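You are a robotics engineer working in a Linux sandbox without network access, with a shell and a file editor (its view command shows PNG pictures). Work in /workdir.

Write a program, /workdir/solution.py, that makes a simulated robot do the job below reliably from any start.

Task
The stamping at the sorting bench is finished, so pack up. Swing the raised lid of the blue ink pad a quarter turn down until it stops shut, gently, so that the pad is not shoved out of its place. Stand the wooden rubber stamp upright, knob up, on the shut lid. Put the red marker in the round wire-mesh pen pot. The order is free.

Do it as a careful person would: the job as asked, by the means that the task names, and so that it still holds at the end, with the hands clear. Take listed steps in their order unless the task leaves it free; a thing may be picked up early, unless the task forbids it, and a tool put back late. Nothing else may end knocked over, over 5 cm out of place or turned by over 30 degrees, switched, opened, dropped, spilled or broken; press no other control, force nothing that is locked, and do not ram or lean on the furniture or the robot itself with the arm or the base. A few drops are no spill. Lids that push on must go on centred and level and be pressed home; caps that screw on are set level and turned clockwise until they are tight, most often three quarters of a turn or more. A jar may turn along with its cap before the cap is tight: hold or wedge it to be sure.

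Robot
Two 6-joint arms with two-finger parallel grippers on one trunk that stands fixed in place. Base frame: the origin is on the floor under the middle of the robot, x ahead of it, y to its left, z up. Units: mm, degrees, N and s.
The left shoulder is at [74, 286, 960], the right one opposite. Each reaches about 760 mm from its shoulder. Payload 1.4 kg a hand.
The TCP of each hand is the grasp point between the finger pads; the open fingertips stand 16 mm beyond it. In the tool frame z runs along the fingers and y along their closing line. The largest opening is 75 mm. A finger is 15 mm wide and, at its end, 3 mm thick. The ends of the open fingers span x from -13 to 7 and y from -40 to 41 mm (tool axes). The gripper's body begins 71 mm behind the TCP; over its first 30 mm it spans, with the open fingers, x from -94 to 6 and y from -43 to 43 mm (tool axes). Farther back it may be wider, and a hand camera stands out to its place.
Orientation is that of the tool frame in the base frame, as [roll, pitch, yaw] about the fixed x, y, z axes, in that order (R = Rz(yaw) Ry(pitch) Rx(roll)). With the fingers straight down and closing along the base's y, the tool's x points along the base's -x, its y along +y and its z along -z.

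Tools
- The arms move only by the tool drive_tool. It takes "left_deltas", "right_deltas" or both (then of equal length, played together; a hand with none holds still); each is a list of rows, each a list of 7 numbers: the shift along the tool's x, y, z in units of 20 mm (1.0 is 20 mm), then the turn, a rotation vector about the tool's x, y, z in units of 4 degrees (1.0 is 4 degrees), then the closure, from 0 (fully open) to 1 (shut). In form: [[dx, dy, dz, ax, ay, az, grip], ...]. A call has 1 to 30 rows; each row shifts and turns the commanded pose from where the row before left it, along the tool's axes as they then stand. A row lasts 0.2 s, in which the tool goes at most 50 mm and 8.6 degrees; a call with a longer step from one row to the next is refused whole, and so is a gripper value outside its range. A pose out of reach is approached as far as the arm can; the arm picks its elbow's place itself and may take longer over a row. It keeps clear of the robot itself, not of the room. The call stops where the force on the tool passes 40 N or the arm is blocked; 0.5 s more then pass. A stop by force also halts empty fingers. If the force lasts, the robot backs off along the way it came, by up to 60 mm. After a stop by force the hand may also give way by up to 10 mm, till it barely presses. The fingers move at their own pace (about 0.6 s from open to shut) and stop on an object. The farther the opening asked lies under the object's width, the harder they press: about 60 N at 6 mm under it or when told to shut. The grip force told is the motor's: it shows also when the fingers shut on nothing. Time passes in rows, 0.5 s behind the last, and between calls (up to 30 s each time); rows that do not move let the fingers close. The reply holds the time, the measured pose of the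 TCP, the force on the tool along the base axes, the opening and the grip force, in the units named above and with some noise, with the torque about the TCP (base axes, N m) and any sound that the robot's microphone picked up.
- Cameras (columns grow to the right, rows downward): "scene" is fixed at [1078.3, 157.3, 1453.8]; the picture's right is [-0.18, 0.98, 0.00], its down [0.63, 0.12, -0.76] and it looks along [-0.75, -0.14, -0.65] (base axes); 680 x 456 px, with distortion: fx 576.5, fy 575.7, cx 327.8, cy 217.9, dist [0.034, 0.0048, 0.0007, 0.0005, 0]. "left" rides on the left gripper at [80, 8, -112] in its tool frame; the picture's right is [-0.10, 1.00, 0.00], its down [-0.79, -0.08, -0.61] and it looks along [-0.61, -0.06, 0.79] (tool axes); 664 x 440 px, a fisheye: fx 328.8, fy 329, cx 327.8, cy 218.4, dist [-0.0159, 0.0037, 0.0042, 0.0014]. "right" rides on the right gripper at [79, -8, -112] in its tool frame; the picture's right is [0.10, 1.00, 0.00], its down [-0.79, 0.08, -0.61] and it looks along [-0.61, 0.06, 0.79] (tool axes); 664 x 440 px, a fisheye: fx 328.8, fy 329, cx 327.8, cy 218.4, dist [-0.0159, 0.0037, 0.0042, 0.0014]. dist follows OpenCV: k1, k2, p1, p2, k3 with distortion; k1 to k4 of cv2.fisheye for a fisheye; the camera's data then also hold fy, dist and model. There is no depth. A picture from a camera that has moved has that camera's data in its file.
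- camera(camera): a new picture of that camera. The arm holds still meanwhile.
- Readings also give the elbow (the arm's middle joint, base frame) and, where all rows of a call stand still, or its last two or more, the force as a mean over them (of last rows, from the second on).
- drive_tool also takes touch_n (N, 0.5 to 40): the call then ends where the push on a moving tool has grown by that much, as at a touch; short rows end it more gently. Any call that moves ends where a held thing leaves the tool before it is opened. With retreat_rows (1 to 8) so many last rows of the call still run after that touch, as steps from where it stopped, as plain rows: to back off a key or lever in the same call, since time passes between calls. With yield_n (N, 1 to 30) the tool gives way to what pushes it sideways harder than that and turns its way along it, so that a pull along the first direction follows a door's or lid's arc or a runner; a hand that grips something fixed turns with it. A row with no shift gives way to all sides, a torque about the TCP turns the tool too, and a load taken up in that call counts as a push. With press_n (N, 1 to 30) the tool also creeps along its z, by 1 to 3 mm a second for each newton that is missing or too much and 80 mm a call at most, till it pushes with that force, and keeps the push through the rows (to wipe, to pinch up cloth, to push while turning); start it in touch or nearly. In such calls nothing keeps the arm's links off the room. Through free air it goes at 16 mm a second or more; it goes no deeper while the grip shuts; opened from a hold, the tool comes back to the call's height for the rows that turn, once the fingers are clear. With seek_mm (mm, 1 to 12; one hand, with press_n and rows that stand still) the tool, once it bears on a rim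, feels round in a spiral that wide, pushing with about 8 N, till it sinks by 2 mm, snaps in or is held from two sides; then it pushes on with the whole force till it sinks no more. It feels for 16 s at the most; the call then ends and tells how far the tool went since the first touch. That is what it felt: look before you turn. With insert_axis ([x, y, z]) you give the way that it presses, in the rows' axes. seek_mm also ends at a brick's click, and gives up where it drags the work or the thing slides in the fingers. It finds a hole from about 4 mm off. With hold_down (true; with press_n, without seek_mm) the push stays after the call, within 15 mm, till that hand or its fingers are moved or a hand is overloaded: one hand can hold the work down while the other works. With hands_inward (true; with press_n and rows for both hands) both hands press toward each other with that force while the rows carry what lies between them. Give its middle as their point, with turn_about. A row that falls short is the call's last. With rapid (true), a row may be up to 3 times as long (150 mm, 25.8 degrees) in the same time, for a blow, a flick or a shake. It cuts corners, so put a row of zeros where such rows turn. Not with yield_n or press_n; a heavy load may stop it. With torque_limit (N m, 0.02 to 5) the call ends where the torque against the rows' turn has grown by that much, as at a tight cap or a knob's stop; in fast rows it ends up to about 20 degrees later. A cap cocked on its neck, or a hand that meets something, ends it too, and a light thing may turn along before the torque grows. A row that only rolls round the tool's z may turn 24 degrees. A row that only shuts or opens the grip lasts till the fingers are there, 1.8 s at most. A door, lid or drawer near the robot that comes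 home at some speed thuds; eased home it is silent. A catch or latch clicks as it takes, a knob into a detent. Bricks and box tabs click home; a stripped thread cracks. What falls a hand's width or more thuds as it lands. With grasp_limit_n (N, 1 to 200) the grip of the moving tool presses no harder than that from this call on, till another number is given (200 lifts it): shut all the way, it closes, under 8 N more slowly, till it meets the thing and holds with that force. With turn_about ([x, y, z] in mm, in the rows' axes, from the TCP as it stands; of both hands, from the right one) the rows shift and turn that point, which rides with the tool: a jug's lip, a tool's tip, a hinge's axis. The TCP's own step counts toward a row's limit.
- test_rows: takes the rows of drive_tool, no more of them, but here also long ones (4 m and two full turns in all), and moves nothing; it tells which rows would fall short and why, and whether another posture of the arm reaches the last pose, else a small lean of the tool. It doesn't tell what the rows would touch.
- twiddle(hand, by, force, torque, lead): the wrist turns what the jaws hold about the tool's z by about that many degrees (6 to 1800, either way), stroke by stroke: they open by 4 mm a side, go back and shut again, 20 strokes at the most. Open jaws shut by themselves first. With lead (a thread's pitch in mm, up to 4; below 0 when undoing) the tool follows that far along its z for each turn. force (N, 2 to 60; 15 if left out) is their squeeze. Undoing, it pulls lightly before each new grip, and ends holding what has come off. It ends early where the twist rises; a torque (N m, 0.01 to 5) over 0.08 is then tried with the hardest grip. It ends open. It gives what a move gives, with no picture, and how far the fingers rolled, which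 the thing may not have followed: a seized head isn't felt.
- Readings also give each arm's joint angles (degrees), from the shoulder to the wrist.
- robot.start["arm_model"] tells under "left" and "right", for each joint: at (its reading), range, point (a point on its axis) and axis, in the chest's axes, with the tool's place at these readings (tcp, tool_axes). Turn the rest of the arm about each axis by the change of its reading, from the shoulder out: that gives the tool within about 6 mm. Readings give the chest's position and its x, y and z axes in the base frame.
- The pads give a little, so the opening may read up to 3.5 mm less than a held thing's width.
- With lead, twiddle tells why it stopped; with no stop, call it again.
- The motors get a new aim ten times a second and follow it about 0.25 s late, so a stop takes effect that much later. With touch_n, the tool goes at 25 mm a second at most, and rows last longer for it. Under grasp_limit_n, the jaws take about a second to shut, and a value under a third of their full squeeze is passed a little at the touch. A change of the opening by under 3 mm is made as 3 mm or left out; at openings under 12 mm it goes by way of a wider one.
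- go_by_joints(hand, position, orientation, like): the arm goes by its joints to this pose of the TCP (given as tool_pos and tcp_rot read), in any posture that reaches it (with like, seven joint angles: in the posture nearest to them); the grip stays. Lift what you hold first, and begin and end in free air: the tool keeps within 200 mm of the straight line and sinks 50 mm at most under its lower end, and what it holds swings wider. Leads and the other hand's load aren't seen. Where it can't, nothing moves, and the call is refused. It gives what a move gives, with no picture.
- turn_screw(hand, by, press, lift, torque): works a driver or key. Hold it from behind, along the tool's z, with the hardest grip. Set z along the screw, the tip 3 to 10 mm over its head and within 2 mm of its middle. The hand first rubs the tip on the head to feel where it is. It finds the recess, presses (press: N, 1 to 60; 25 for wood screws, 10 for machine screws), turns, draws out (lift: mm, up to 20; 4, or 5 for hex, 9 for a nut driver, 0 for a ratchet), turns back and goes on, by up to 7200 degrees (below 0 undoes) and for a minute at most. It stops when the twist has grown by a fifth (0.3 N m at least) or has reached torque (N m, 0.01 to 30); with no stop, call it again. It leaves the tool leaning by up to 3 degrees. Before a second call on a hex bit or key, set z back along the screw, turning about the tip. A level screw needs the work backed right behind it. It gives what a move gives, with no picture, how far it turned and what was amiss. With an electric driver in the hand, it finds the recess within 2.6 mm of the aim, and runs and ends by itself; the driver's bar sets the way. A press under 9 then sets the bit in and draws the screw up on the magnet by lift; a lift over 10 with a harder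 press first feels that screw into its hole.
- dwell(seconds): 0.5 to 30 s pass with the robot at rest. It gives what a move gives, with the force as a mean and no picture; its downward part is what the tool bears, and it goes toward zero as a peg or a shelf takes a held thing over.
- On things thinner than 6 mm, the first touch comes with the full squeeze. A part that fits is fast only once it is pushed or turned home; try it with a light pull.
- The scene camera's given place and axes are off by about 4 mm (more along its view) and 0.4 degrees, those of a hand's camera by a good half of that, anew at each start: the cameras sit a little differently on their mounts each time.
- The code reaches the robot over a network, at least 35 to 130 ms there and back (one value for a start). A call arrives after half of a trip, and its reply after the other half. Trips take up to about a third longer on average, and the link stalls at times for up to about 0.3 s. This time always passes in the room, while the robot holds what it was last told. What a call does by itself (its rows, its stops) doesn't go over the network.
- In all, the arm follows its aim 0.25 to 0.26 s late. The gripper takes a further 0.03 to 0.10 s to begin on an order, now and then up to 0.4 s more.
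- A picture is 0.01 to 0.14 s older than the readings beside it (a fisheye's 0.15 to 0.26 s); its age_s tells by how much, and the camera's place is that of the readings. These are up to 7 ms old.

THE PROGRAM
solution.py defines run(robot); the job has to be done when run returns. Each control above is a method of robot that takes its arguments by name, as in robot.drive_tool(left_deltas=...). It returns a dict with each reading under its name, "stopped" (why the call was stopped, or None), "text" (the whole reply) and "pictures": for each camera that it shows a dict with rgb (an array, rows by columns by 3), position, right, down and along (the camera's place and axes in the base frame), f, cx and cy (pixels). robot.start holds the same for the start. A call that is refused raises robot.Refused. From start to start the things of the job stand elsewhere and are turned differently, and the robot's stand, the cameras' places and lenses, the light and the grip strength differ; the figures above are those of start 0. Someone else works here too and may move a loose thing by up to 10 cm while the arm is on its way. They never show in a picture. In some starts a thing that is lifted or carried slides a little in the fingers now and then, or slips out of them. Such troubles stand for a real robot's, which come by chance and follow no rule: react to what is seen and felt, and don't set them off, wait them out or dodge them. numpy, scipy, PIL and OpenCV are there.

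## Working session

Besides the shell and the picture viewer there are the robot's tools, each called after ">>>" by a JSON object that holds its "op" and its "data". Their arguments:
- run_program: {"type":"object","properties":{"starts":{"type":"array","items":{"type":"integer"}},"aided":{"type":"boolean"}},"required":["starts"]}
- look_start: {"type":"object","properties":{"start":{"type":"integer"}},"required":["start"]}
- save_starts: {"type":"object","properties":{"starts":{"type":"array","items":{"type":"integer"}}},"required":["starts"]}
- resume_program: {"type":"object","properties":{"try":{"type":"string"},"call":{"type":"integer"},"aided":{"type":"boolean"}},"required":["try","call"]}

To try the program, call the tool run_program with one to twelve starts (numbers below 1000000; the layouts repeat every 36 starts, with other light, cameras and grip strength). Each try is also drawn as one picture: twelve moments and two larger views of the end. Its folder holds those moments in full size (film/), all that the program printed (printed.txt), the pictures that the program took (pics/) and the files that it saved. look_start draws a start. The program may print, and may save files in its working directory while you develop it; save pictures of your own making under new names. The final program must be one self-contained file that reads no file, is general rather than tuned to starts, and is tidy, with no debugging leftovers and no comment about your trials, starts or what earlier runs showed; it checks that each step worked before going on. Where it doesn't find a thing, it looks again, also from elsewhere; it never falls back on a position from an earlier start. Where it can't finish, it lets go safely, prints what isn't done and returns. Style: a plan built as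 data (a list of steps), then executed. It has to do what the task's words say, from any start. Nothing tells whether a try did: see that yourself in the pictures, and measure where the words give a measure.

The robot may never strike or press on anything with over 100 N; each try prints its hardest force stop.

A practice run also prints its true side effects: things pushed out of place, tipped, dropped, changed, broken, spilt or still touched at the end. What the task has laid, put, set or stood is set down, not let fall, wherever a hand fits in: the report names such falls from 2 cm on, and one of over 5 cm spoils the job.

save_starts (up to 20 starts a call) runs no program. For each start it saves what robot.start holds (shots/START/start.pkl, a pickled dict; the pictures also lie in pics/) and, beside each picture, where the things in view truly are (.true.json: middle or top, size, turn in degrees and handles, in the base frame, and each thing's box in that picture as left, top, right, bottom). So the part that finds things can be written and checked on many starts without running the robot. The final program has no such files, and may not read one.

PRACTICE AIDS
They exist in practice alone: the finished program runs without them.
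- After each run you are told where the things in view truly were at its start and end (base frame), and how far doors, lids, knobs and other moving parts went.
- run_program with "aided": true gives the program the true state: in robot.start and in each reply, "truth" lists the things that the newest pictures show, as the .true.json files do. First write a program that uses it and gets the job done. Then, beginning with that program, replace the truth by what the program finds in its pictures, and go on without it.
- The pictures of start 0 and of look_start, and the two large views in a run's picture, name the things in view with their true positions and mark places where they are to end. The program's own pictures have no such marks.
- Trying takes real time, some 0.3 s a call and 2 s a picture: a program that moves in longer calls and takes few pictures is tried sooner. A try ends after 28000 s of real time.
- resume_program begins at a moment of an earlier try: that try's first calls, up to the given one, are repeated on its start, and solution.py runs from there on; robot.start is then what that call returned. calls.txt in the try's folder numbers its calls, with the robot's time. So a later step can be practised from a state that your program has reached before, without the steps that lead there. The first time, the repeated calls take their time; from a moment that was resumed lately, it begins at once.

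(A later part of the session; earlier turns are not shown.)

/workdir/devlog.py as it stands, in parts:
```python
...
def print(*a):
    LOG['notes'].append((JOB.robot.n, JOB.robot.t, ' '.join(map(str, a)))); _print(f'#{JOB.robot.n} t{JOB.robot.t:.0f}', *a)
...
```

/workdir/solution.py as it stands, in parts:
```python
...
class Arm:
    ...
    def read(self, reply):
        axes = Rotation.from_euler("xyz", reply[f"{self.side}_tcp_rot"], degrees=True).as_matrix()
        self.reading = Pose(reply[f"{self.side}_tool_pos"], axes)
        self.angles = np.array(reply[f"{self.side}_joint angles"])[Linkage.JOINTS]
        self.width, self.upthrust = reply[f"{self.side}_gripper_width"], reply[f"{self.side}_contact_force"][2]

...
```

```bash
cd /workdir; cat t_pics2.py; echo ------; cat t_pics3.py; head -c 1500 runs/122_start199/calls.txt; ls runs/122_start199; ls runs/122_start199/pics | head -20
```

```text
"""track the pad in the scene pictures of an unlogged run"""
from show import *
import json
run=sys.argv[1]; d=f'runs/{run}/pics/'
def picture(f):
    p=json.load(open(f[:-4]+'.json')); p['rgb']=cv2.imread(f)[:,:,::-1].copy(); return p
at=[*map(float,sys.argv[2:4]),720]
shapes=[OPEN_PAD,SHUT_PAD]+([FLAT_PAD] if 'FLAT_PAD' in globals() else [])
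for f in sorted(glob.glob(d+'*_scene.png')):
    v=View(picture(f)); r=v.find_any(shapes,at,90)[:1]
    print(f[-13:-10],[(x.shape.lid_angle,x.place[:2].round().tolist(),round(heading_of(x.pose.axes[:,0])),round(x.score,1)) for x in r if x.score>0.7],end='; ')
------
"""track the pot in the scene pictures of an unlogged run"""
from show import *
import json
run=sys.argv[1]; d=f'runs/{run}/pics/'
def picture(f):
    p=json.load(open(f[:-4]+'.json')); p['rgb']=cv2.imread(f)[:,:,::-1].copy(); return p
at=[*map(float,sys.argv[2:4]),720]
for f in sorted(glob.glob(d+'*_scene.png')):
    v=View(picture(f)); r=v.find_any([POT],at,90)[:1]
    print(f[-13:-10],[(x.place[:2].round().tolist(),round(x.score,1)) for x in r if x.score>0.5],end='; ')
1 6.7 s drive_tool
2 10.6 s drive_tool
3 10.6 s camera
4 31.1 s drive_tool
5 32.1 s drive_tool
6 32.1 s camera
7 33.7 s camera
8 40.9 s drive_tool
9 40.9 s camera
10 42.2 s camera
11 46.9 s drive_tool
12 48.8 s drive_tool
13 48.9 s camera
14 50.3 s camera
15 54.7 s drive_tool
16 55.5 s drive_tool
17 55.5 s camera
18 57.0 s camera
19 62.8 s drive_tool
20 62.8 s camera
21 65.2 s drive_tool
22 65.2 s camera
23 67.7 s drive_tool
24 67.7 s camera
25 71.5 s drive_tool
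26 72.2 s drive_tool
27 73.0 s drive_tool
28 73.8 s drive_tool
29 74.5 s drive_tool
30 75.5 s drive_tool
31 77.3 s drive_tool
32 77.3 s camera
33 83.4 s drive_tool
34 83.4 s camera
35 85.0 s camera
36 90.6 s camera
37 97.9 s drive_tool
38 103.2 s drive_tool
39 103.3 s camera
40 105.0 s camera
41 108.2 s drive_tool
42 109.9 s drive_tool
43 109.9 s camera
44 111.5 s camera
45 113.8 s drive_tool
46 114.6 s drive_tool
47 114.7 s camera
48 116.4 s camera
49 118.6 s drive_tool
50 119.6 s drive_tool
51 120.4 s drive_tool
52 121.1 s drive_tool
53 121.9 s drive_tool
54 122.7 s drive_tool
55 123.5 s drive_tool
56 124.2 s drive_tool
57 125.0 s drive_tool
58 126.0 s drive_tool
59 126.0 s camera
60 127.8 s camera
61 132.0 s drive_tool
62 134.2 s drive_tool
63 134.3 s camera
64 143.2 s drive_tool
65 144.3 s drive_tool
66 144.4 s camera
67 145.9 s camera
68 151.3 s drive_tool
69 151.4 s camera
70 152.9 s camera
71 154.9 s drive_tool
72 155.6 s drive_tool
73 156.6 s drive_tool
74 157.7 s drive_tool
75 158.7 s drive_tool
76 159.6 s drcalls.txt
film
film.png
pics
printed.txt
solution.py
000_left.json
000_left.png
000_right.json
000_right.png
000_scene.json
000_scene.png
004_scene.json
004_scene.png
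008_scene.json
008_scene.png
009_right.json
009_right.png
012_scene.json
012_scene.png
013_right.json
013_right.png
017_scene.json
017_scene.png
018_right.json
018_right.png
```

View /workdir/runs/122_start200/film.png

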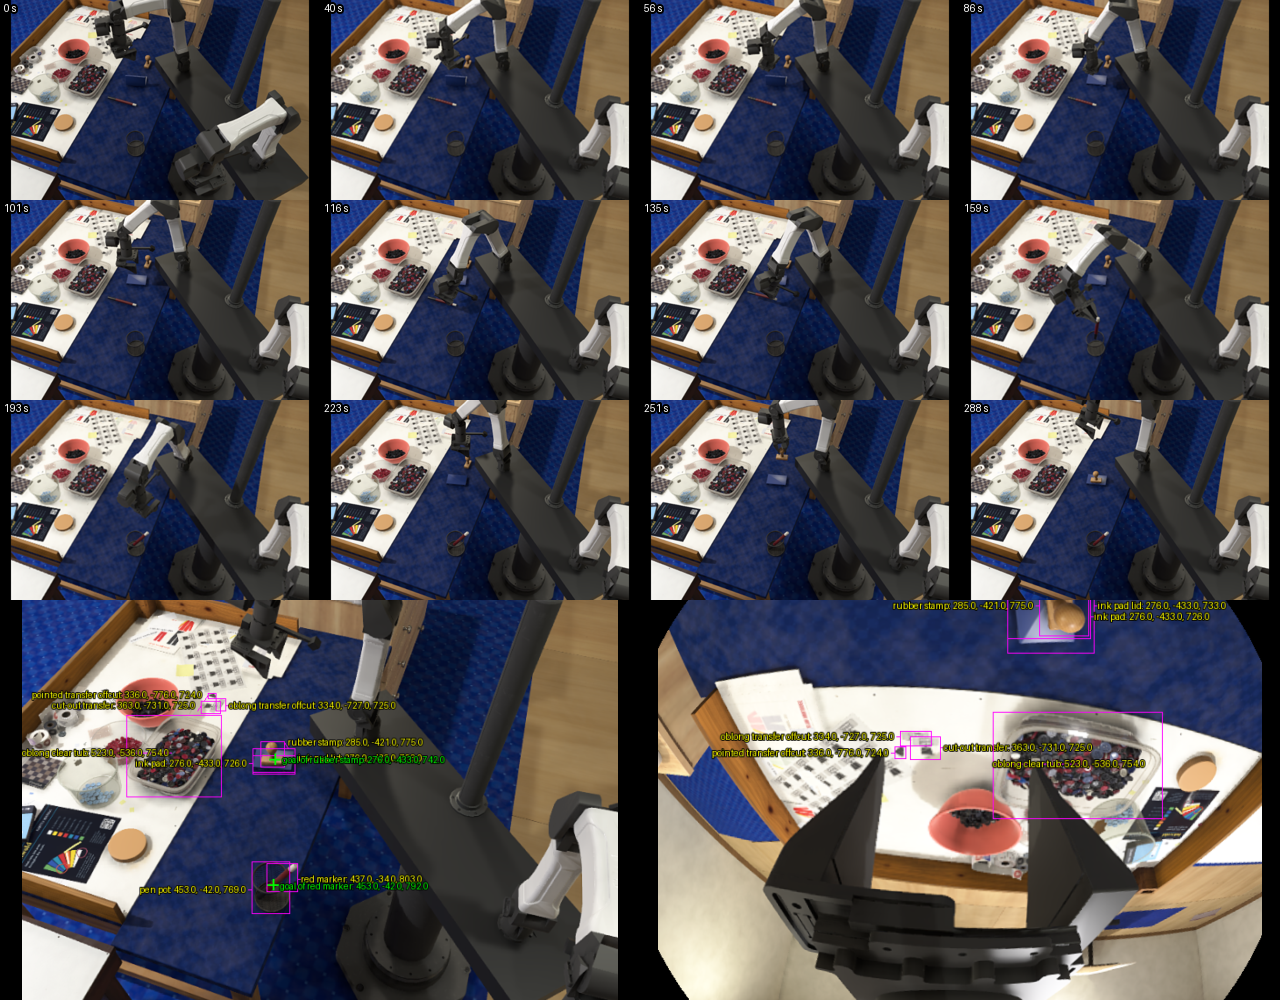

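```bash
cd /workdir; export OMP_NUM_THREADS=1 OPENBLAS_NUM_THREADS=1; grep -n "class Stamp" -A16 src/b_shapes.py; grep -n "def on_lid" -A14 src/e_plan.py; (python t_pics2.py 121_start173 486 -273; echo; echo; python t_pics2.py 121_start180 500 -130) > /tmp/a.txt 2>&1 & (python t_pics3.py 122_start199 373 160; echo; echo; python t_pics3.py 122_start202 527 277) > /tmp/b.txt 2>&1; wait; cut -c1-1400 /tmp/a.txt; echo; echo; cut -c1-1000 /tmp/b.txt
```

```text
134:class Stamp:
135-    """The stamp: origin under its foot, z up to the knob, x along the block."""
136-    name = "rubber stamp"
137-    KNOB, KNOB_RADIUS = 60.5 * Z, 16.3
138-    key_spot, key_colour, span = 20 * Z, WOOD, 45.0
139-    solids = [Box([-30, -15, 3], [30, 15, 16]),
140-              Ball(KNOB, KNOB_RADIUS), Ball(47 * Z, 11), Ball(36 * Z, 7), Ball(25 * Z, 8)]
141-    balls = np.array([[0, 0, 60.5, 17], [0, 0, 36, 12], *product([-22, 0, 22], [-7, 7], [10], [10])], float)
142-
143-    def __init__(self, rest, fair):
144-        self.rest, self.fair, self.upright = rest, fair, rest.axes[2, 2] > 0.99
145-        self.yaws = np.arange(0, 180 if self.upright else 360, 15.0)
146-
147-    def template(self, eye, step):
148-        points, tangents = seen_outline(self.solids, eye, step, True)
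149-        middles = np.where(points[:, 2:] > 30, self.KNOB, 12 * Z)
150-        away = np.cross(tangents, unit(points - eye))
341:def on_lid(things):
342-    """The stamp upright on the lid, best in its middle and with the block along the pad."""
343-    x, y, yaw = grid([0, -20, 20], [0, -11, 11], range(0, 360, 15))
344-    goals = things[Pad.name].pose @ Pose(np.outer(x, X) + np.outer(y, Y) + Pad.TOP * Z, turn(Z, yaw))
345-    return goals, goals.shifted(25 * Z), (3 + abs(y)) * np.square(np.sin(np.radians(yaw))) + np.hypot(x, 2 * y)
346-
347-
348-def in_pot(things):
349-    """The marker on the pot's floor, either end down and near upright; it enters by the middle of the rim."""
350-    lean, bearing, spin, flip = grid([0, 9, 18], range(0, 360, 45), range(0, 360, 15), [0, 1])
351-    lean, bearing, spin, flip = (column[(lean > 0) | (bearing == 0)] for column in (lean, bearing, spin, flip))
352-    pot, axes = things[Pot.name].pose.at, turn(Z, bearing) @ turn(Y, lean) @ turn(Z, spin)
353-    ends = Pose(np.outer(flip, Z) * Marker.LENGTH, turn(X, 180 * flip))
354-    feet = pot + 4 * Z - axes[:, :, 2] * [1, 1, 0] * Pot.HEIGHT / 2
355-    return Pose(feet, axes) @ ends, Pose(pot + (Pot.HEIGHT + 24) * Z, axes) @ ends, np.square(lean / 14)
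000 [(85.0, [487.0, -228.0], 117, 1.7)]; 004 [(85.0, [487.0, -228.0], 117, 1.7)]; 007 [(85.0, [487.0, -228.0], 117, 1.7)]; 011 [(85.0, [487.0, -228.0], 117, 1.7)]; 016 [(85.0, [487.0, -228.0], 117, 1.7)]; 020 [(85.0, [487.0, -228.0], 117, 1.7)]; 041 []; 044 []; 046 []; 050 [(0.0, [492.0, -319.0], 116, 1.7)]; 055 [(0.0, [492.0, -319.0], 116, 1.7)]; 059 [(0.0, [492.0, -320.0], 116, 1.7)]; 072 [(0.0, [493.0, -319.0], 116, 1.7)]; 077 [(0.0, [492.0, -319.0], 116, 1.7)]; 081 [(0.0, [492.0, -319.0], 116, 1.7)]; 084 [(0.0, [492.0, -319.0], 116, 1.7)]; 108 [(0.0, [492.0, -319.0], 116, 1.7)]; 117 [(0.0, [493.0, -319.0], 116, 1.7)]; 119 [(0.0, [492.0, -320.0], 116, 1.7)]; 124 [(0.0, [492.0, -319.0], 116, 1.7)]; 128 [(0.0, [492.0, -319.0], 116, 1.7)]; 131 [(0.0, [492.0, -319.0], 116, 1.7)]; 138 [(0.0, [493.0, -320.0], 116, 1.7)]; 142 [(0.0, [492.0, -319.0], 116, 1.7)]; 145 []; 148 [(0.0, [493.0, -319.0], 116, 0.8)]; 162 []; 

000 [(85.0, [467.0, -162.0], 83, 1.7)]; 004 [(85.0, [467.0, -161.0], 83, 1.7)]; 007 [(85.0, [467.0, -162.0], 83, 1.7)]; 011 [(85.0, [467.0, -162.0], 83, 1.7)]; 016 [(85.0, [467.0, -161.0], 83, 1.7)]; 023 [(85.0, [467.0, -161.0], 83, 1.7)]; 045 [(0.0, [539.0, -96.0], 81, 1.5)]; 048 [(0.0, [539.0, -96.0], 81, 1.5)]; 050 [(0.0, [539.0, -97.0], 81, 1.5)]; 055 [(0.0, [539.0, -96.0], 81, 1.5)]; 060 [(0.0, [539.0, -97.0], 81, 1.5)]; 068 [(0.0, [539.0, -97.0], 81, 1.5)]; 084 [(0.0, [539.0, -97.0], 81, 1.2)]; 089 [(0.0, [539.0, -97.0], 81, 1.5)]; 093 [(0.0, [539.0, -97.0], 81, 1.5)]; 096 [(0.0, [539.0, -96.0], 81, 1.5)]; 123 [(0.0, [540.0, -96.0], 81, 1.5)]; 132 [(0.0, [540.0, -96.0], 81, 1.5)]; 134 [(0.0, [539.0, -97.0], 81, 1.5)]; 138 [(0.0, [540.0, -96.0], 81, 1.2)]; 142 [(0.0, [539.0, -96.0], 81, 1.2)]; 145 [(0.0, [540.0, -97.0], 81, 1.0)]; 154 [(0.0, [540.0, -96.0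], 81, 1.1)]; 158 [(0.0, [540.0, -96.0], 81, 1.0)]; 160 [(0.0, [539.0, -97.0], 81, 1.3)]; 163 []; 176 []; 


000 [([349.0, 141.0], 2.1)]; 004 [([348.0, 141.0], 2.1)]; 008 [([349.0, 141.0], 2.0)]; 012 [([348.0, 141.0], 2.1)]; 017 [([349.0, 141.0], 2.0)]; 022 [([350.0, 141.0], 2.0)]; 040 [([351.0, 141.0], 2.0)]; 043 [([349.0, 141.0], 2.0)]; 045 [([349.0, 141.0], 2.0)]; 050 [([404.0, 170.0], 2.6)]; 055 [([403.0, 171.0], 2.6)]; 059 [([404.0, 170.0], 2.6)]; 072 [([404.0, 170.0], 2.6)]; 077 [([403.0, 170.0], 2.6)]; 081 []; 084 [([401.0, 171.0], 2.2)]; 114 [([403.0, 170.0], 1.5)]; 123 [([404.0, 171.0], 1.9)]; 125 [([403.0, 171.0], 1.9)]; 130 [([403.0, 170.0], 1.9)]; 134 [([403.0, 170.0], 1.9)]; 137 [([403.0, 171.0], 1.9)]; 145 [([403.0, 170.0], 1.9)]; 149 [([403.0, 170.0], 1.9)]; 151 [([403.0, 170.0], 1.9)]; 154 [([401.0, 171.0], 1.7)]; 166 [([403.0, 170.0], 1.9)]; 

000 [([501.0, 234.0], 2.5)]; 004 [([503.0, 236.0], 2.6)]; 010 []; 014 []; 019 [([502.0, 235.0], 1.7)]; 024 []; 041 []; 043 []; 045 []; 049 [([567.0, 305.0], 2.5)]; 054 [([566.0, 307.0], 2.2)]; 058 [([567.0, 309.0], 2.4)]; 072 [([566.0, 308.0], 2.3)]; 077 [([566.0, 307.0], 2.5)]; 081 [([566.0, 306.0], 2.6)]; 084 [([566.0, 306.0], 2.6)]; 109 [([566.0, 304.0], 2.0)]; 118 [([566.0, 306.0], 1.9)]; 120 [([566.0, 308.0], 1.9)]; 122 [([566.0, 306.0], 1.9)]; 126 [([566.0, 306.0], 2.0)]; 129 [([566.0, 307.0], 2.0)]; 133 [([567.0, 307.0], 2.0)]; 137 [([566.0, 306.0], 2.0)]; 139 [([566.0, 307.0], 1.9)]; 142 []; 158 []; 
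```

```bash
cd /workdir; python - <<'E'
import cv2, glob, numpy as np
rows=[]
for run,lo,hi in (('121_start173',20,51),('121_start180',23,49)):
    fs=[f for f in sorted(glob.glob(f'runs/{run}/pics/*.png')) if lo<=int(f.split('/')[-1][:3])<=hi]
    print(run,[f.split('/')[-1][:-4] for f in fs])
    ims=[]
    for f in fs[:10]:
        im=cv2.resize(cv2.imread(f),(320,214)); cv2.putText(im,f.split('/')[-1][:-4],(3,16),0,0.55,(0,255,255),2); ims.append(im)
    ims+= [np.zeros_like(ims[0])]*(10-len(ims))
    rows+= [np.hstack(ims[:5]),np.hstack(ims[5:])]
cv2.imwrite('v/s.png',np.vstack(rows))
E
```

```text
121_start173 ['020_scene', '021_right', '024_right', '026_right', '029_right', '041_scene', '044_scene', '045_right', '046_scene', '050_scene', '051_left']
121_start180 ['023_scene', '024_right', '027_right', '029_right', '031_right', '045_scene', '048_scene', '049_right']
```

View /workdir/v/s.png

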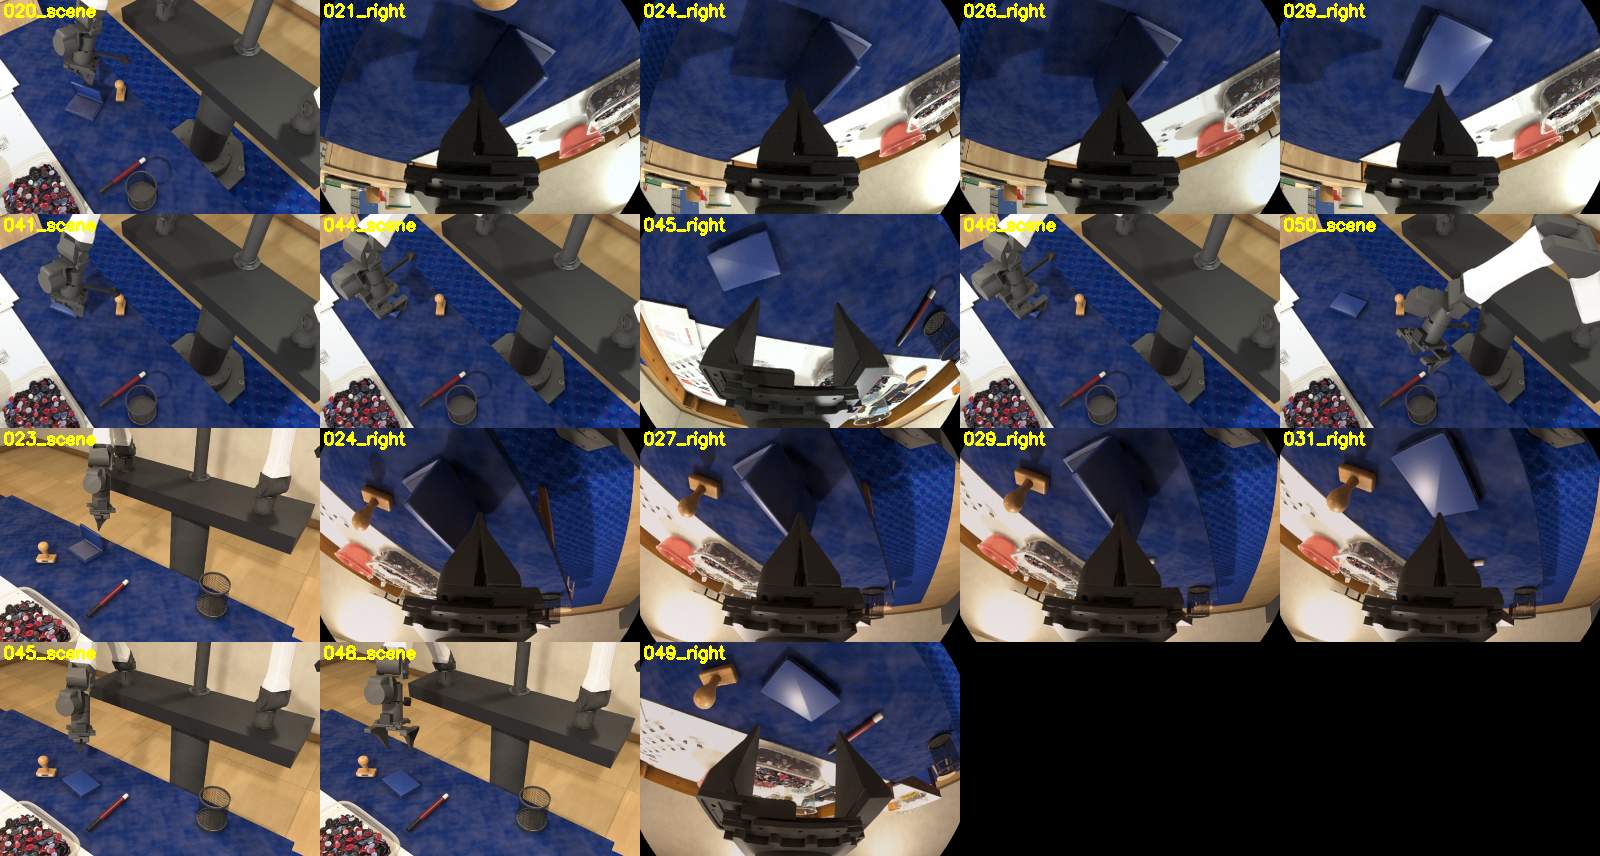

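>>> {"op": "run_program", "data": {"starts": [217,218,219,220,221,222,223,224,225,226,227,228]}}

```text
start 217: the program ran to its end; ended at 291 s after 153 calls; force stops 0; side effects: none; picture: runs/123_start217/film.png
truly, at the start (base frame, mm): ink pad lid middle [550.0, -60.0, 764.0], turned to 85.0 degrees (shut 0.0, open 180.0); rubber stamp middle [424.0, -219.0, 759.0], turned -111.0 degrees; ink pad middle [544.0, -98.0, 726.0], turned -9.0 degrees; red marker middle [565.0, 5.0, 727.0], turned -90.0 degrees; pen pot middle [436.0, 238.0, 769.0], turned 91.0 degrees
truly, at the end (base frame, mm): ink pad lid middle [544.0, -98.0, 733.0], turned to -0.0 degrees (shut 0.0, open 180.0); rubber stamp middle [544.0, -95.0, 775.0], turned -10.0 degrees; ink pad middle [544.0, -98.0, 726.0], turned -9.0 degrees; red marker middle [441.0, 248.0, 814.0], turned 68.0 degrees; pen pot middle [436.0, 238.0, 769.0], turned 91.0 degrees; marker cap middle [441.0, 248.0, 747.0], turned 68.0 degrees
truly, parts that move: ink pad lid turns from 0 (shut) to 180 (open) degrees: 85 at the start, -0 to 85 on the way, -0 at the end
All done.

start 218: the program ran to its end; ended at 285 s after 155 calls; force stops 0; side effects: none; picture: runs/123_start218/film.png
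truly, at the start (base frame, mm): ink pad lid middle [618.0, -80.0, 764.0], turned to 85.0 degrees (shut 0.0, open 180.0); rubber stamp middle [430.0, -339.0, 759.0], turned -74.0 degrees; ink pad middle [601.0, -45.0, 726.0], turned -154.0 degrees; red marker middle [565.0, 55.0, 727.0], turned -90.0 degrees; pen pot middle [436.0, 207.0, 769.0], turned -167.0 degrees
truly, at the end (base frame, mm): ink pad lid middle [601.0, -45.0, 733.0], turned to -0.0 degrees (shut 0.0, open 180.0); rubber stamp middle [604.0, -43.0, 775.0], turned 15.0 degrees; ink pad middle [601.0, -45.0, 726.0], turned -154.0 degrees; red marker middle [423.0, 194.0, 803.0], turned 90.0 degrees; pen pot middle [436.0, 206.0, 769.0], turned -167.0 degrees
truly, parts that move: ink pad lid turns from 0 (shut) to 180 (open) degrees: 85 at the start, -0 to 85 on the way, -0 at the end
All done.

start 219: the program ran to its end; ended at 285 s after 146 calls; force stops 0; side effects: none; picture: runs/123_start219/film.png
truly, at the start (base frame, mm): ink pad lid middle [422.0, -2.0, 764.0], turned to 85.0 degrees (shut 0.0, open 180.0); rubber stamp middle [354.0, -43.0, 759.0], turned -63.0 degrees; ink pad middle [459.0, -14.0, 726.0], turned 72.0 degrees; red marker middle [465.0, 105.0, 727.0], turned -90.0 degrees; pen pot middle [518.0, 249.0, 769.0], turned 79.0 degrees; marker cap middle [532.0, 105.0, 727.0], turned -90.0 degrees
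truly, at the end (base frame, mm): ink pad lid middle [461.0, -13.0, 733.0], turned to -0.0 degrees (shut 0.0, open 180.0); rubber stamp middle [463.0, -16.0, 775.0], turned -121.0 degrees; ink pad middle [461.0, -13.0, 726.0], turned 72.0 degrees; red marker middle [510.0, 265.0, 803.0], turned 7.0 degrees; pen pot middle [518.0, 249.0, 769.0], turned 79.0 degrees
truly, parts that move: ink pad lid turns from 0 (shut) to 180 (open) degrees: 85 at the start, -0 to 85 on the way, -0 at the end
All done.

start 220: the program ran to its end; ended at 275 s after 154 calls; force stops 0; side effects: none; picture: runs/123_start220/film.png
truly, at the start (base frame, mm): ink pad lid middle [414.0, -189.0, 764.0], turned to 85.0 degrees (shut 0.0, open 180.0); rubber stamp middle [333.0, -266.0, 759.0], turned 80.0 degrees; ink pad middle [433.0, -155.0, 726.0], turned 150.0 degrees; red marker middle [465.0, 55.0, 727.0], turned -90.0 degrees; pen pot middle [484.0, 246.0, 769.0], turned -96.0 degrees; marker cap middle [531.0, 55.0, 727.0], turned -90.0 degrees
truly, at the end (base frame, mm): ink pad lid middle [433.0, -155.0, 733.0], turned to -0.0 degrees (shut 0.0, open 180.0); rubber stamp middle [431.0, -154.0, 775.0], turned 151.0 degrees; ink pad middle [433.0, -155.0, 726.0], turned 151.0 degrees; red marker middle [470.0, 268.0, 811.0], turned 47.0 degrees; pen pot middle [484.0, 246.0, 769.0], turned -96.0 degrees
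truly, parts that move: ink pad lid turns from 0 (shut) to 180 (open) degrees: 85 at the start, -0 to 85 on the way, -0 at the end
All done.

start 221: the program ran to its end; ended at 292 s after 149 calls; force stops 0; side effects: none; picture: runs/123_start221/film.png
truly, at the start (base frame, mm): ink pad lid middle [490.0, -53.0, 764.0], turned to 85.0 degrees (shut 0.0, open 180.0); rubber stamp middle [374.0, -112.0, 759.0], turned 70.0 degrees; ink pad middle [527.0, -40.0, 726.0], turned 109.0 degrees; red marker middle [515.0, 55.0, 727.0], turned -90.0 degrees; pen pot middle [574.0, 161.0, 769.0], turned 133.0 degrees; marker cap middle [581.0, 55.0, 727.0], turned -90.0 degrees
truly, at the end (base frame, mm): ink pad lid middle [527.0, -40.0, 733.0], turned to -0.0 degrees (shut 0.0, open 180.0); rubber stamp middle [529.0, -37.0, 775.0], turned 96.0 degrees; ink pad middle [527.0, -40.0, 726.0], turned 109.0 degrees; red marker middle [559.0, 183.0, 812.0], turned -79.0 degrees; pen pot middle [574.0, 161.0, 769.0], turned 133.0 degrees
truly, parts that move: ink pad lid turns from 0 (shut) to 180 (open) degrees: 85 at the start, -0 to 85 on the way, -0 at the end
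All done.

start 222: the program ran to its end; ended at 299 s after 152 calls; force stops 0; side effects: none; picture: runs/123_start222/film.png
truly, at the start (base frame, mm): ink pad lid middle [494.0, -106.0, 764.0], turned to 85.0 degrees (shut 0.0, open 180.0); rubber stamp middle [410.0, -252.0, 759.0], turned 90.0 degrees; ink pad middle [462.0, -84.0, 726.0], turned -125.0 degrees; red marker middle [465.0, 55.0, 727.0], turned -90.0 degrees; pen pot middle [459.0, 165.0, 769.0], turned -129.0 degrees; marker cap middle [531.0, 55.0, 727.0], turned -90.0 degrees
truly, at the end (base frame, mm): ink pad lid middle [462.0, -84.0, 733.0], turned to -0.0 degrees (shut 0.0, open 180.0); rubber stamp middle [462.0, -82.0, 775.0], turned 55.0 degrees; ink pad middle [462.0, -84.0, 726.0], turned -125.0 degrees; red marker middle [467.0, 166.0, 814.0], turned -80.0 degrees; pen pot middle [459.0, 165.0, 769.0], turned -129.0 degrees
truly, parts that move: ink pad lid turns from 0 (shut) to 180 (open) degrees: 85 at the start, -0 to 85 on the way, -0 at the end; large catalogue cover turns from 0 (shut) to 178 (open) degrees: -0 at the start, -0 to -0 on the way, -0 at the end
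All done.

start 223: the program ran to its end; ended at 291 s after 148 calls; force stops 0; side effects: none; picture: runs/123_start223/film.png
truly, at the start (base frame, mm): ink pad lid middle [457.0, -124.0, 764.0], turned to 85.0 degrees (shut 0.0, open 180.0); rubber stamp middle [328.0, -165.0, 759.0], turned 150.0 degrees; ink pad middle [418.0, -126.0, 726.0], turned -87.0 degrees; red marker middle [465.0, 5.0, 727.0], turned -90.0 degrees; pen pot middle [500.0, 90.0, 769.0], turned 180.0 degrees; marker cap middle [531.0, 5.0, 727.0], turned -90.0 degrees
truly, at the end (base frame, mm): ink pad lid middle [417.0, -126.0, 733.0], turned to -0.0 degrees (shut 0.0, open 180.0); rubber stamp middle [421.0, -122.0, 775.0], turned 123.0 degrees; ink pad middle [417.0, -126.0, 726.0], turned -87.0 degrees; red marker middle [498.0, 92.0, 814.0], turned -121.0 degrees; pen pot middle [500.0, 90.0, 769.0], turned 180.0 degrees
truly, parts that move: ink pad lid turns from 0 (shut) to 180 (open) degrees: 85 at the start, -0 to 85 on the way, -0 at the end
All done.

start 224: the program ran to its end; ended at 354 s after 173 calls; force stops 0; side effects: none; picture: runs/123_start224/film.png
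truly, at the start (base frame, mm): ink pad lid middle [542.0, -171.0, 764.0], turned to 85.0 degrees (shut 0.0, open 180.0); rubber stamp middle [346.0, -276.0, 759.0], turned -171.0 degrees; ink pad middle [528.0, -207.0, 726.0], turned -21.0 degrees; red marker middle [515.0, 55.0, 727.0], turned -90.0 degrees; pen pot middle [380.0, 176.0, 769.0], turned -64.0 degrees; marker cap middle [581.0, 55.0, 727.0], turned -90.0 degrees
truly, at the end (base frame, mm): ink pad lid middle [449.0, -187.0, 733.0], turned to -0.0 degrees (shut 0.0, open 180.0); rubber stamp middle [445.0, -187.0, 775.0], turned 144.0 degrees; ink pad middle [449.0, -187.0, 726.0], turned -35.0 degrees; red marker middle [387.0, 193.0, 803.0], turned -80.0 degrees; pen pot middle [380.0, 176.0, 769.0], turned -64.0 degrees
truly, parts that move: ink pad lid turns from 0 (shut) to 180 (open) degrees: 85 at the start, -0 to 85.8 on the way, -0 at the end
setback: the ink pad is not where it was
setback: the lid is not seen to be shut
All done.

start 225: the program ran to its end; ended at 472 s after 213 calls; force stops 0; side effects: none; picture: runs/123_start225/film.png
truly, at the start (base frame, mm): ink pad lid middle [495.0, -55.0, 764.0], turned to 85.0 degrees (shut 0.0, open 180.0); rubber stamp middle [314.0, -197.0, 759.0], turned -63.0 degrees; ink pad middle [496.0, -94.0, 726.0], turned 2.0 degrees; red marker middle [465.0, 105.0, 727.0], turned -90.0 degrees; pen pot middle [389.0, 275.0, 769.0], turned 102.0 degrees; marker cap middle [532.0, 105.0, 727.0], turned -90.0 degrees
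truly, at the end (base frame, mm): ink pad lid middle [435.0, -110.0, 733.0], turned to -0.0 degrees (shut 0.0, open 180.0); rubber stamp middle [440.0, -113.0, 775.0], turned -37.0 degrees; ink pad middle [435.0, -110.0, 726.0], turned -7.0 degrees; red marker middle [396.0, 276.0, 814.0], turned -69.0 degrees; pen pot middle [389.0, 275.0, 769.0], turned 102.0 degrees; marker cap middle [396.0, 276.0, 747.0], turned -69.0 degrees
truly, parts that move: ink pad lid turns from 0 (shut) to 180 (open) degrees: 85 at the start, -0 to 180 on the way, -0 at the end
setback: the ink pad is not where it was
setback: the lid is not seen to be shut
setback: the ink pad is not as it was thought to be
All done.

start 226: the program ran to its end; ended at 283 s after 163 calls; force stops 0; side effects: none; picture: runs/123_start226/film.png
truly, at the start (base frame, mm): ink pad lid middle [557.0, -147.0, 764.0], turned to 85.0 degrees (shut 0.0, open 180.0); rubber stamp middle [438.0, -238.0, 759.0], turned -116.0 degrees; ink pad middle [596.0, -149.0, 726.0], turned 86.0 degrees; red marker middle [614.0, -45.0, 727.0], turned -90.0 degrees; pen pot middle [471.0, 187.0, 769.0], turned 58.0 degrees
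truly, at the end (base frame, mm): ink pad lid middle [514.0, -114.0, 733.0], turned to -0.0 degrees (shut 0.0, open 180.0); rubber stamp middle [512.0, -110.0, 775.0], turned -92.0 degrees; ink pad middle [514.0, -114.0, 726.0], turned 88.0 degrees; red marker middle [473.0, 168.0, 803.0], turned -24.0 degrees; pen pot middle [471.0, 187.0, 769.0], turned 58.0 degrees
truly, parts that move: ink pad lid turns from 0 (shut) to 180 (open) degrees: 85 at the start, -0 to 85 on the way, -0 at the end
All done.

start 227: the program ran to its end; ended at 290 s after 154 calls; force stops 0; side effects: none; picture: runs/123_start227/film.png
truly, at the start (base frame, mm): ink pad lid middle [472.0, -87.0, 764.0], turned to 85.0 degrees (shut 0.0, open 180.0); rubber stamp middle [451.0, -308.0, 759.0], turned 70.0 degrees; ink pad middle [494.0, -119.0, 726.0], turned 34.0 degrees; red marker middle [565.0, 55.0, 727.0], turned -90.0 degrees; pen pot middle [415.0, 285.0, 769.0], turned -61.0 degrees
truly, at the end (base frame, mm): ink pad lid middle [494.0, -119.0, 733.0], turned to -0.0 degrees (shut 0.0, open 180.0); rubber stamp middle [497.0, -117.0, 775.0], turned 49.0 degrees; ink pad middle [494.0, -119.0, 726.0], turned 34.0 degrees; red marker middle [409.0, 310.0, 811.0], turned -52.0 degrees; pen pot middle [415.0, 285.0, 769.0], turned -61.0 degrees; marker cap middle [418.0, 290.0, 748.0], turned -52.0 degrees
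truly, parts that move: ink pad lid turns from 0 (shut) to 180 (open) degrees: 85 at the start, -0 to 85 on the way, -0 at the end; large catalogue cover turns from 0 (shut) to 178 (open) degrees: -0 at the start, -0 to -0 on the way, -0 at the end
All done.

start 228: the program ran to its end; ended at 377 s after 173 calls; force stops 0; side effects: none; picture: runs/123_start228/film.png
truly, at the start (base frame, mm): ink pad lid middle [595.0, -142.0, 764.0], turned to 85.0 degrees (shut 0.0, open 180.0); rubber stamp middle [469.0, -380.0, 759.0], turned -21.0 degrees; ink pad middle [607.0, -105.0, 726.0], turned 161.0 degrees; red marker middle [565.0, 5.0, 727.0], turned -90.0 degrees; pen pot middle [434.0, 108.0, 769.0], turned 10.0 degrees
truly, at the end (base frame, mm): ink pad lid middle [539.0, -85.0, 733.0], turned to -0.0 degrees (shut 0.0, open 180.0); rubber stamp middle [543.0, -85.0, 775.0], turned -9.0 degrees; ink pad middle [539.0, -85.0, 726.0], turned 172.0 degrees; red marker middle [444.0, 133.0, 812.0], turned -83.0 degrees; pen pot middle [434.0, 108.0, 769.0], turned 10.0 degrees
truly, parts that move: ink pad lid turns from 0 (shut) to 180 (open) degrees: 85 at the start, -0 to 85.6 on the way, -0 at the end; large catalogue cover turns from 0 (shut) to 178 (open) degrees: -0 at the start, -0 to -0 on the way, -0 at the end
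setback: the ink pad is not where it was
setback: the lid is not seen to be shut
All done.
```

View /workdir/runs/123_start225/film.png

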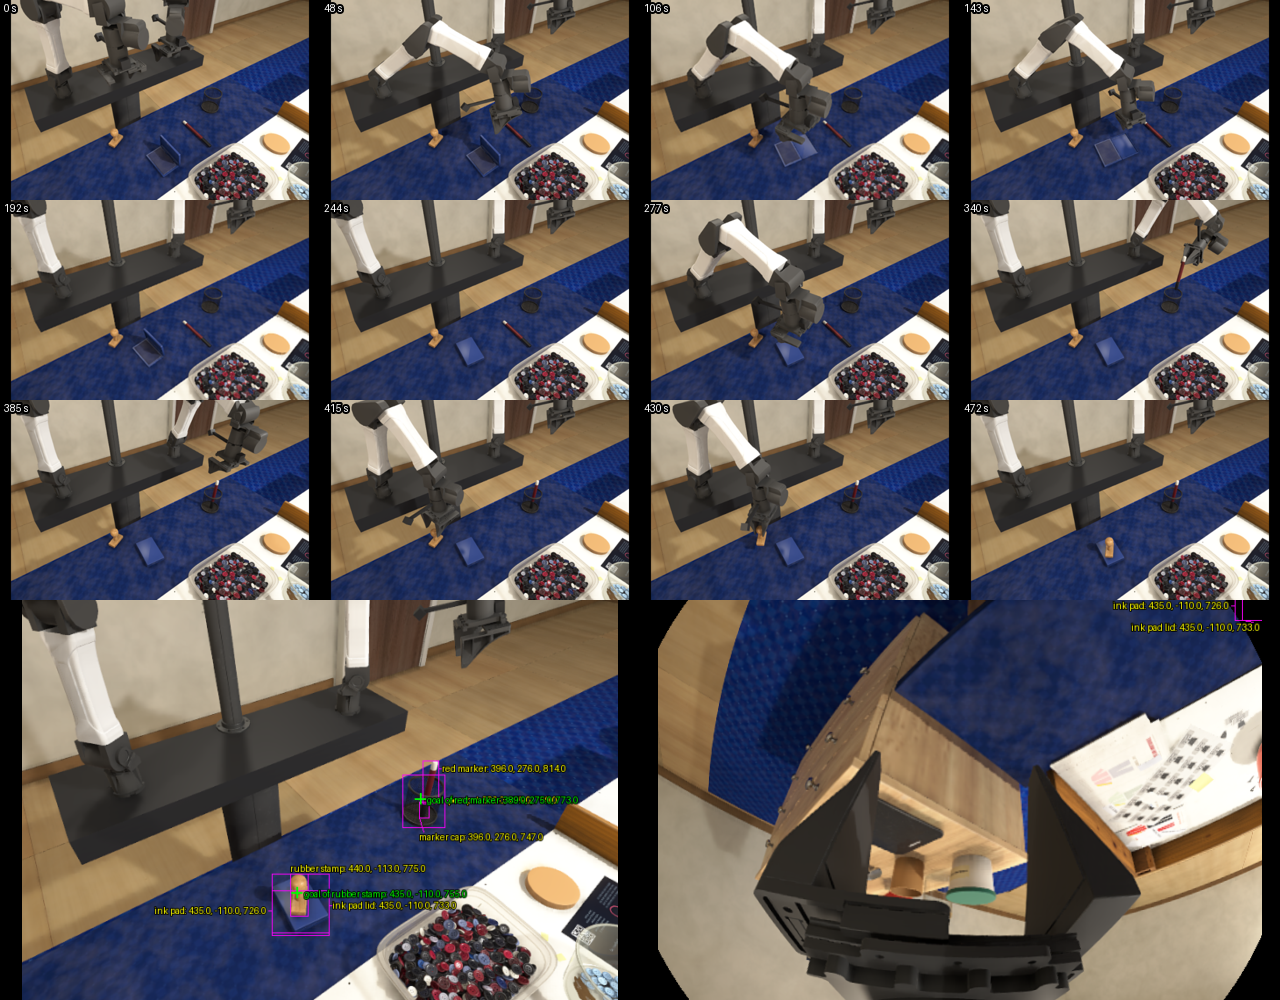

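```bash
cd /workdir; cmp solution.py runs/123_start228/solution.py && cmp solution.py v/solution_121.py && echo same; sed -n 1,30p solution.py; echo ...; grep -nE "open\(|truth|pickle|json|imwrite|imread|print\(|TODO|debug|trial|start [0-9]" solution.py; awk 'length>120' solution.py | wc -l; python - <<'E'
import ast,re
src=open('/workdir/solution.py').read(); t=ast.parse(src)
names=[n.name for n in ast.walk(t) if isinstance(n,(ast.FunctionDef,ast.ClassDef))]+[x.id for n in t.body if isinstance(n,ast.Assign) for tg in n.targets for x in ast.walk(tg) if isinstance(x,ast.Name)]
print('unused:',[n for n in set(names) if not n.startswith('__') and len(re.findall(r'\b'+n+r'\b',src))<2])
E
grep -h setback runs/12[123]_start*/printed.txt | sort | uniq -c
```

```text
same
"""Pack up the stamping bench: shut the ink pad, stand the stamp on it, put the marker in the pen pot.

Units are mm and degrees, in the robot's base frame unless a name says otherwise.
"""
from collections import namedtuple
from copy import copy
from functools import partial
from itertools import combinations_with_replacement, pairwise, product

import cv2
import numpy as np
from scipy.spatial import ConvexHull
from scipy.spatial.transform import Rotation

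BENCH_Z = 720.0
X, Y, Z = np.eye(3)


# ---------------------------------------------------------------- geometry

def unit(v):
    v = np.asarray(v, float)
    return v / np.maximum(np.linalg.norm(v, axis=-1, keepdims=True), 1e-9)


def turn(axis, degrees):
    """Rotation matrix (or a stack of them, for an array of angles) about an axis."""
    x, y, z = unit(axis)
    cross, angle = np.array([[0, -z, y], [z, 0, -x], [-y, x, 0]]), np.radians(degrees)[..., None, None]
    return np.eye(3) + np.sin(angle) * cross + (1 - np.cos(angle)) * (cross @ cross)
...
1784:            print(f"setback: {setback}")
1842:    print(f"Not done: {'; '.join(step.title for step in undone)}." if undone else "All done.")
0
unused: []
      1 setback: the ink pad is not as it was thought to be
      5 setback: the ink pad is not where it was
      1 setback: the left arm stopped short: the red marker slipped out
      5 setback: the lid is not seen to be shut
      1 setback: the marker is not in the pot
```

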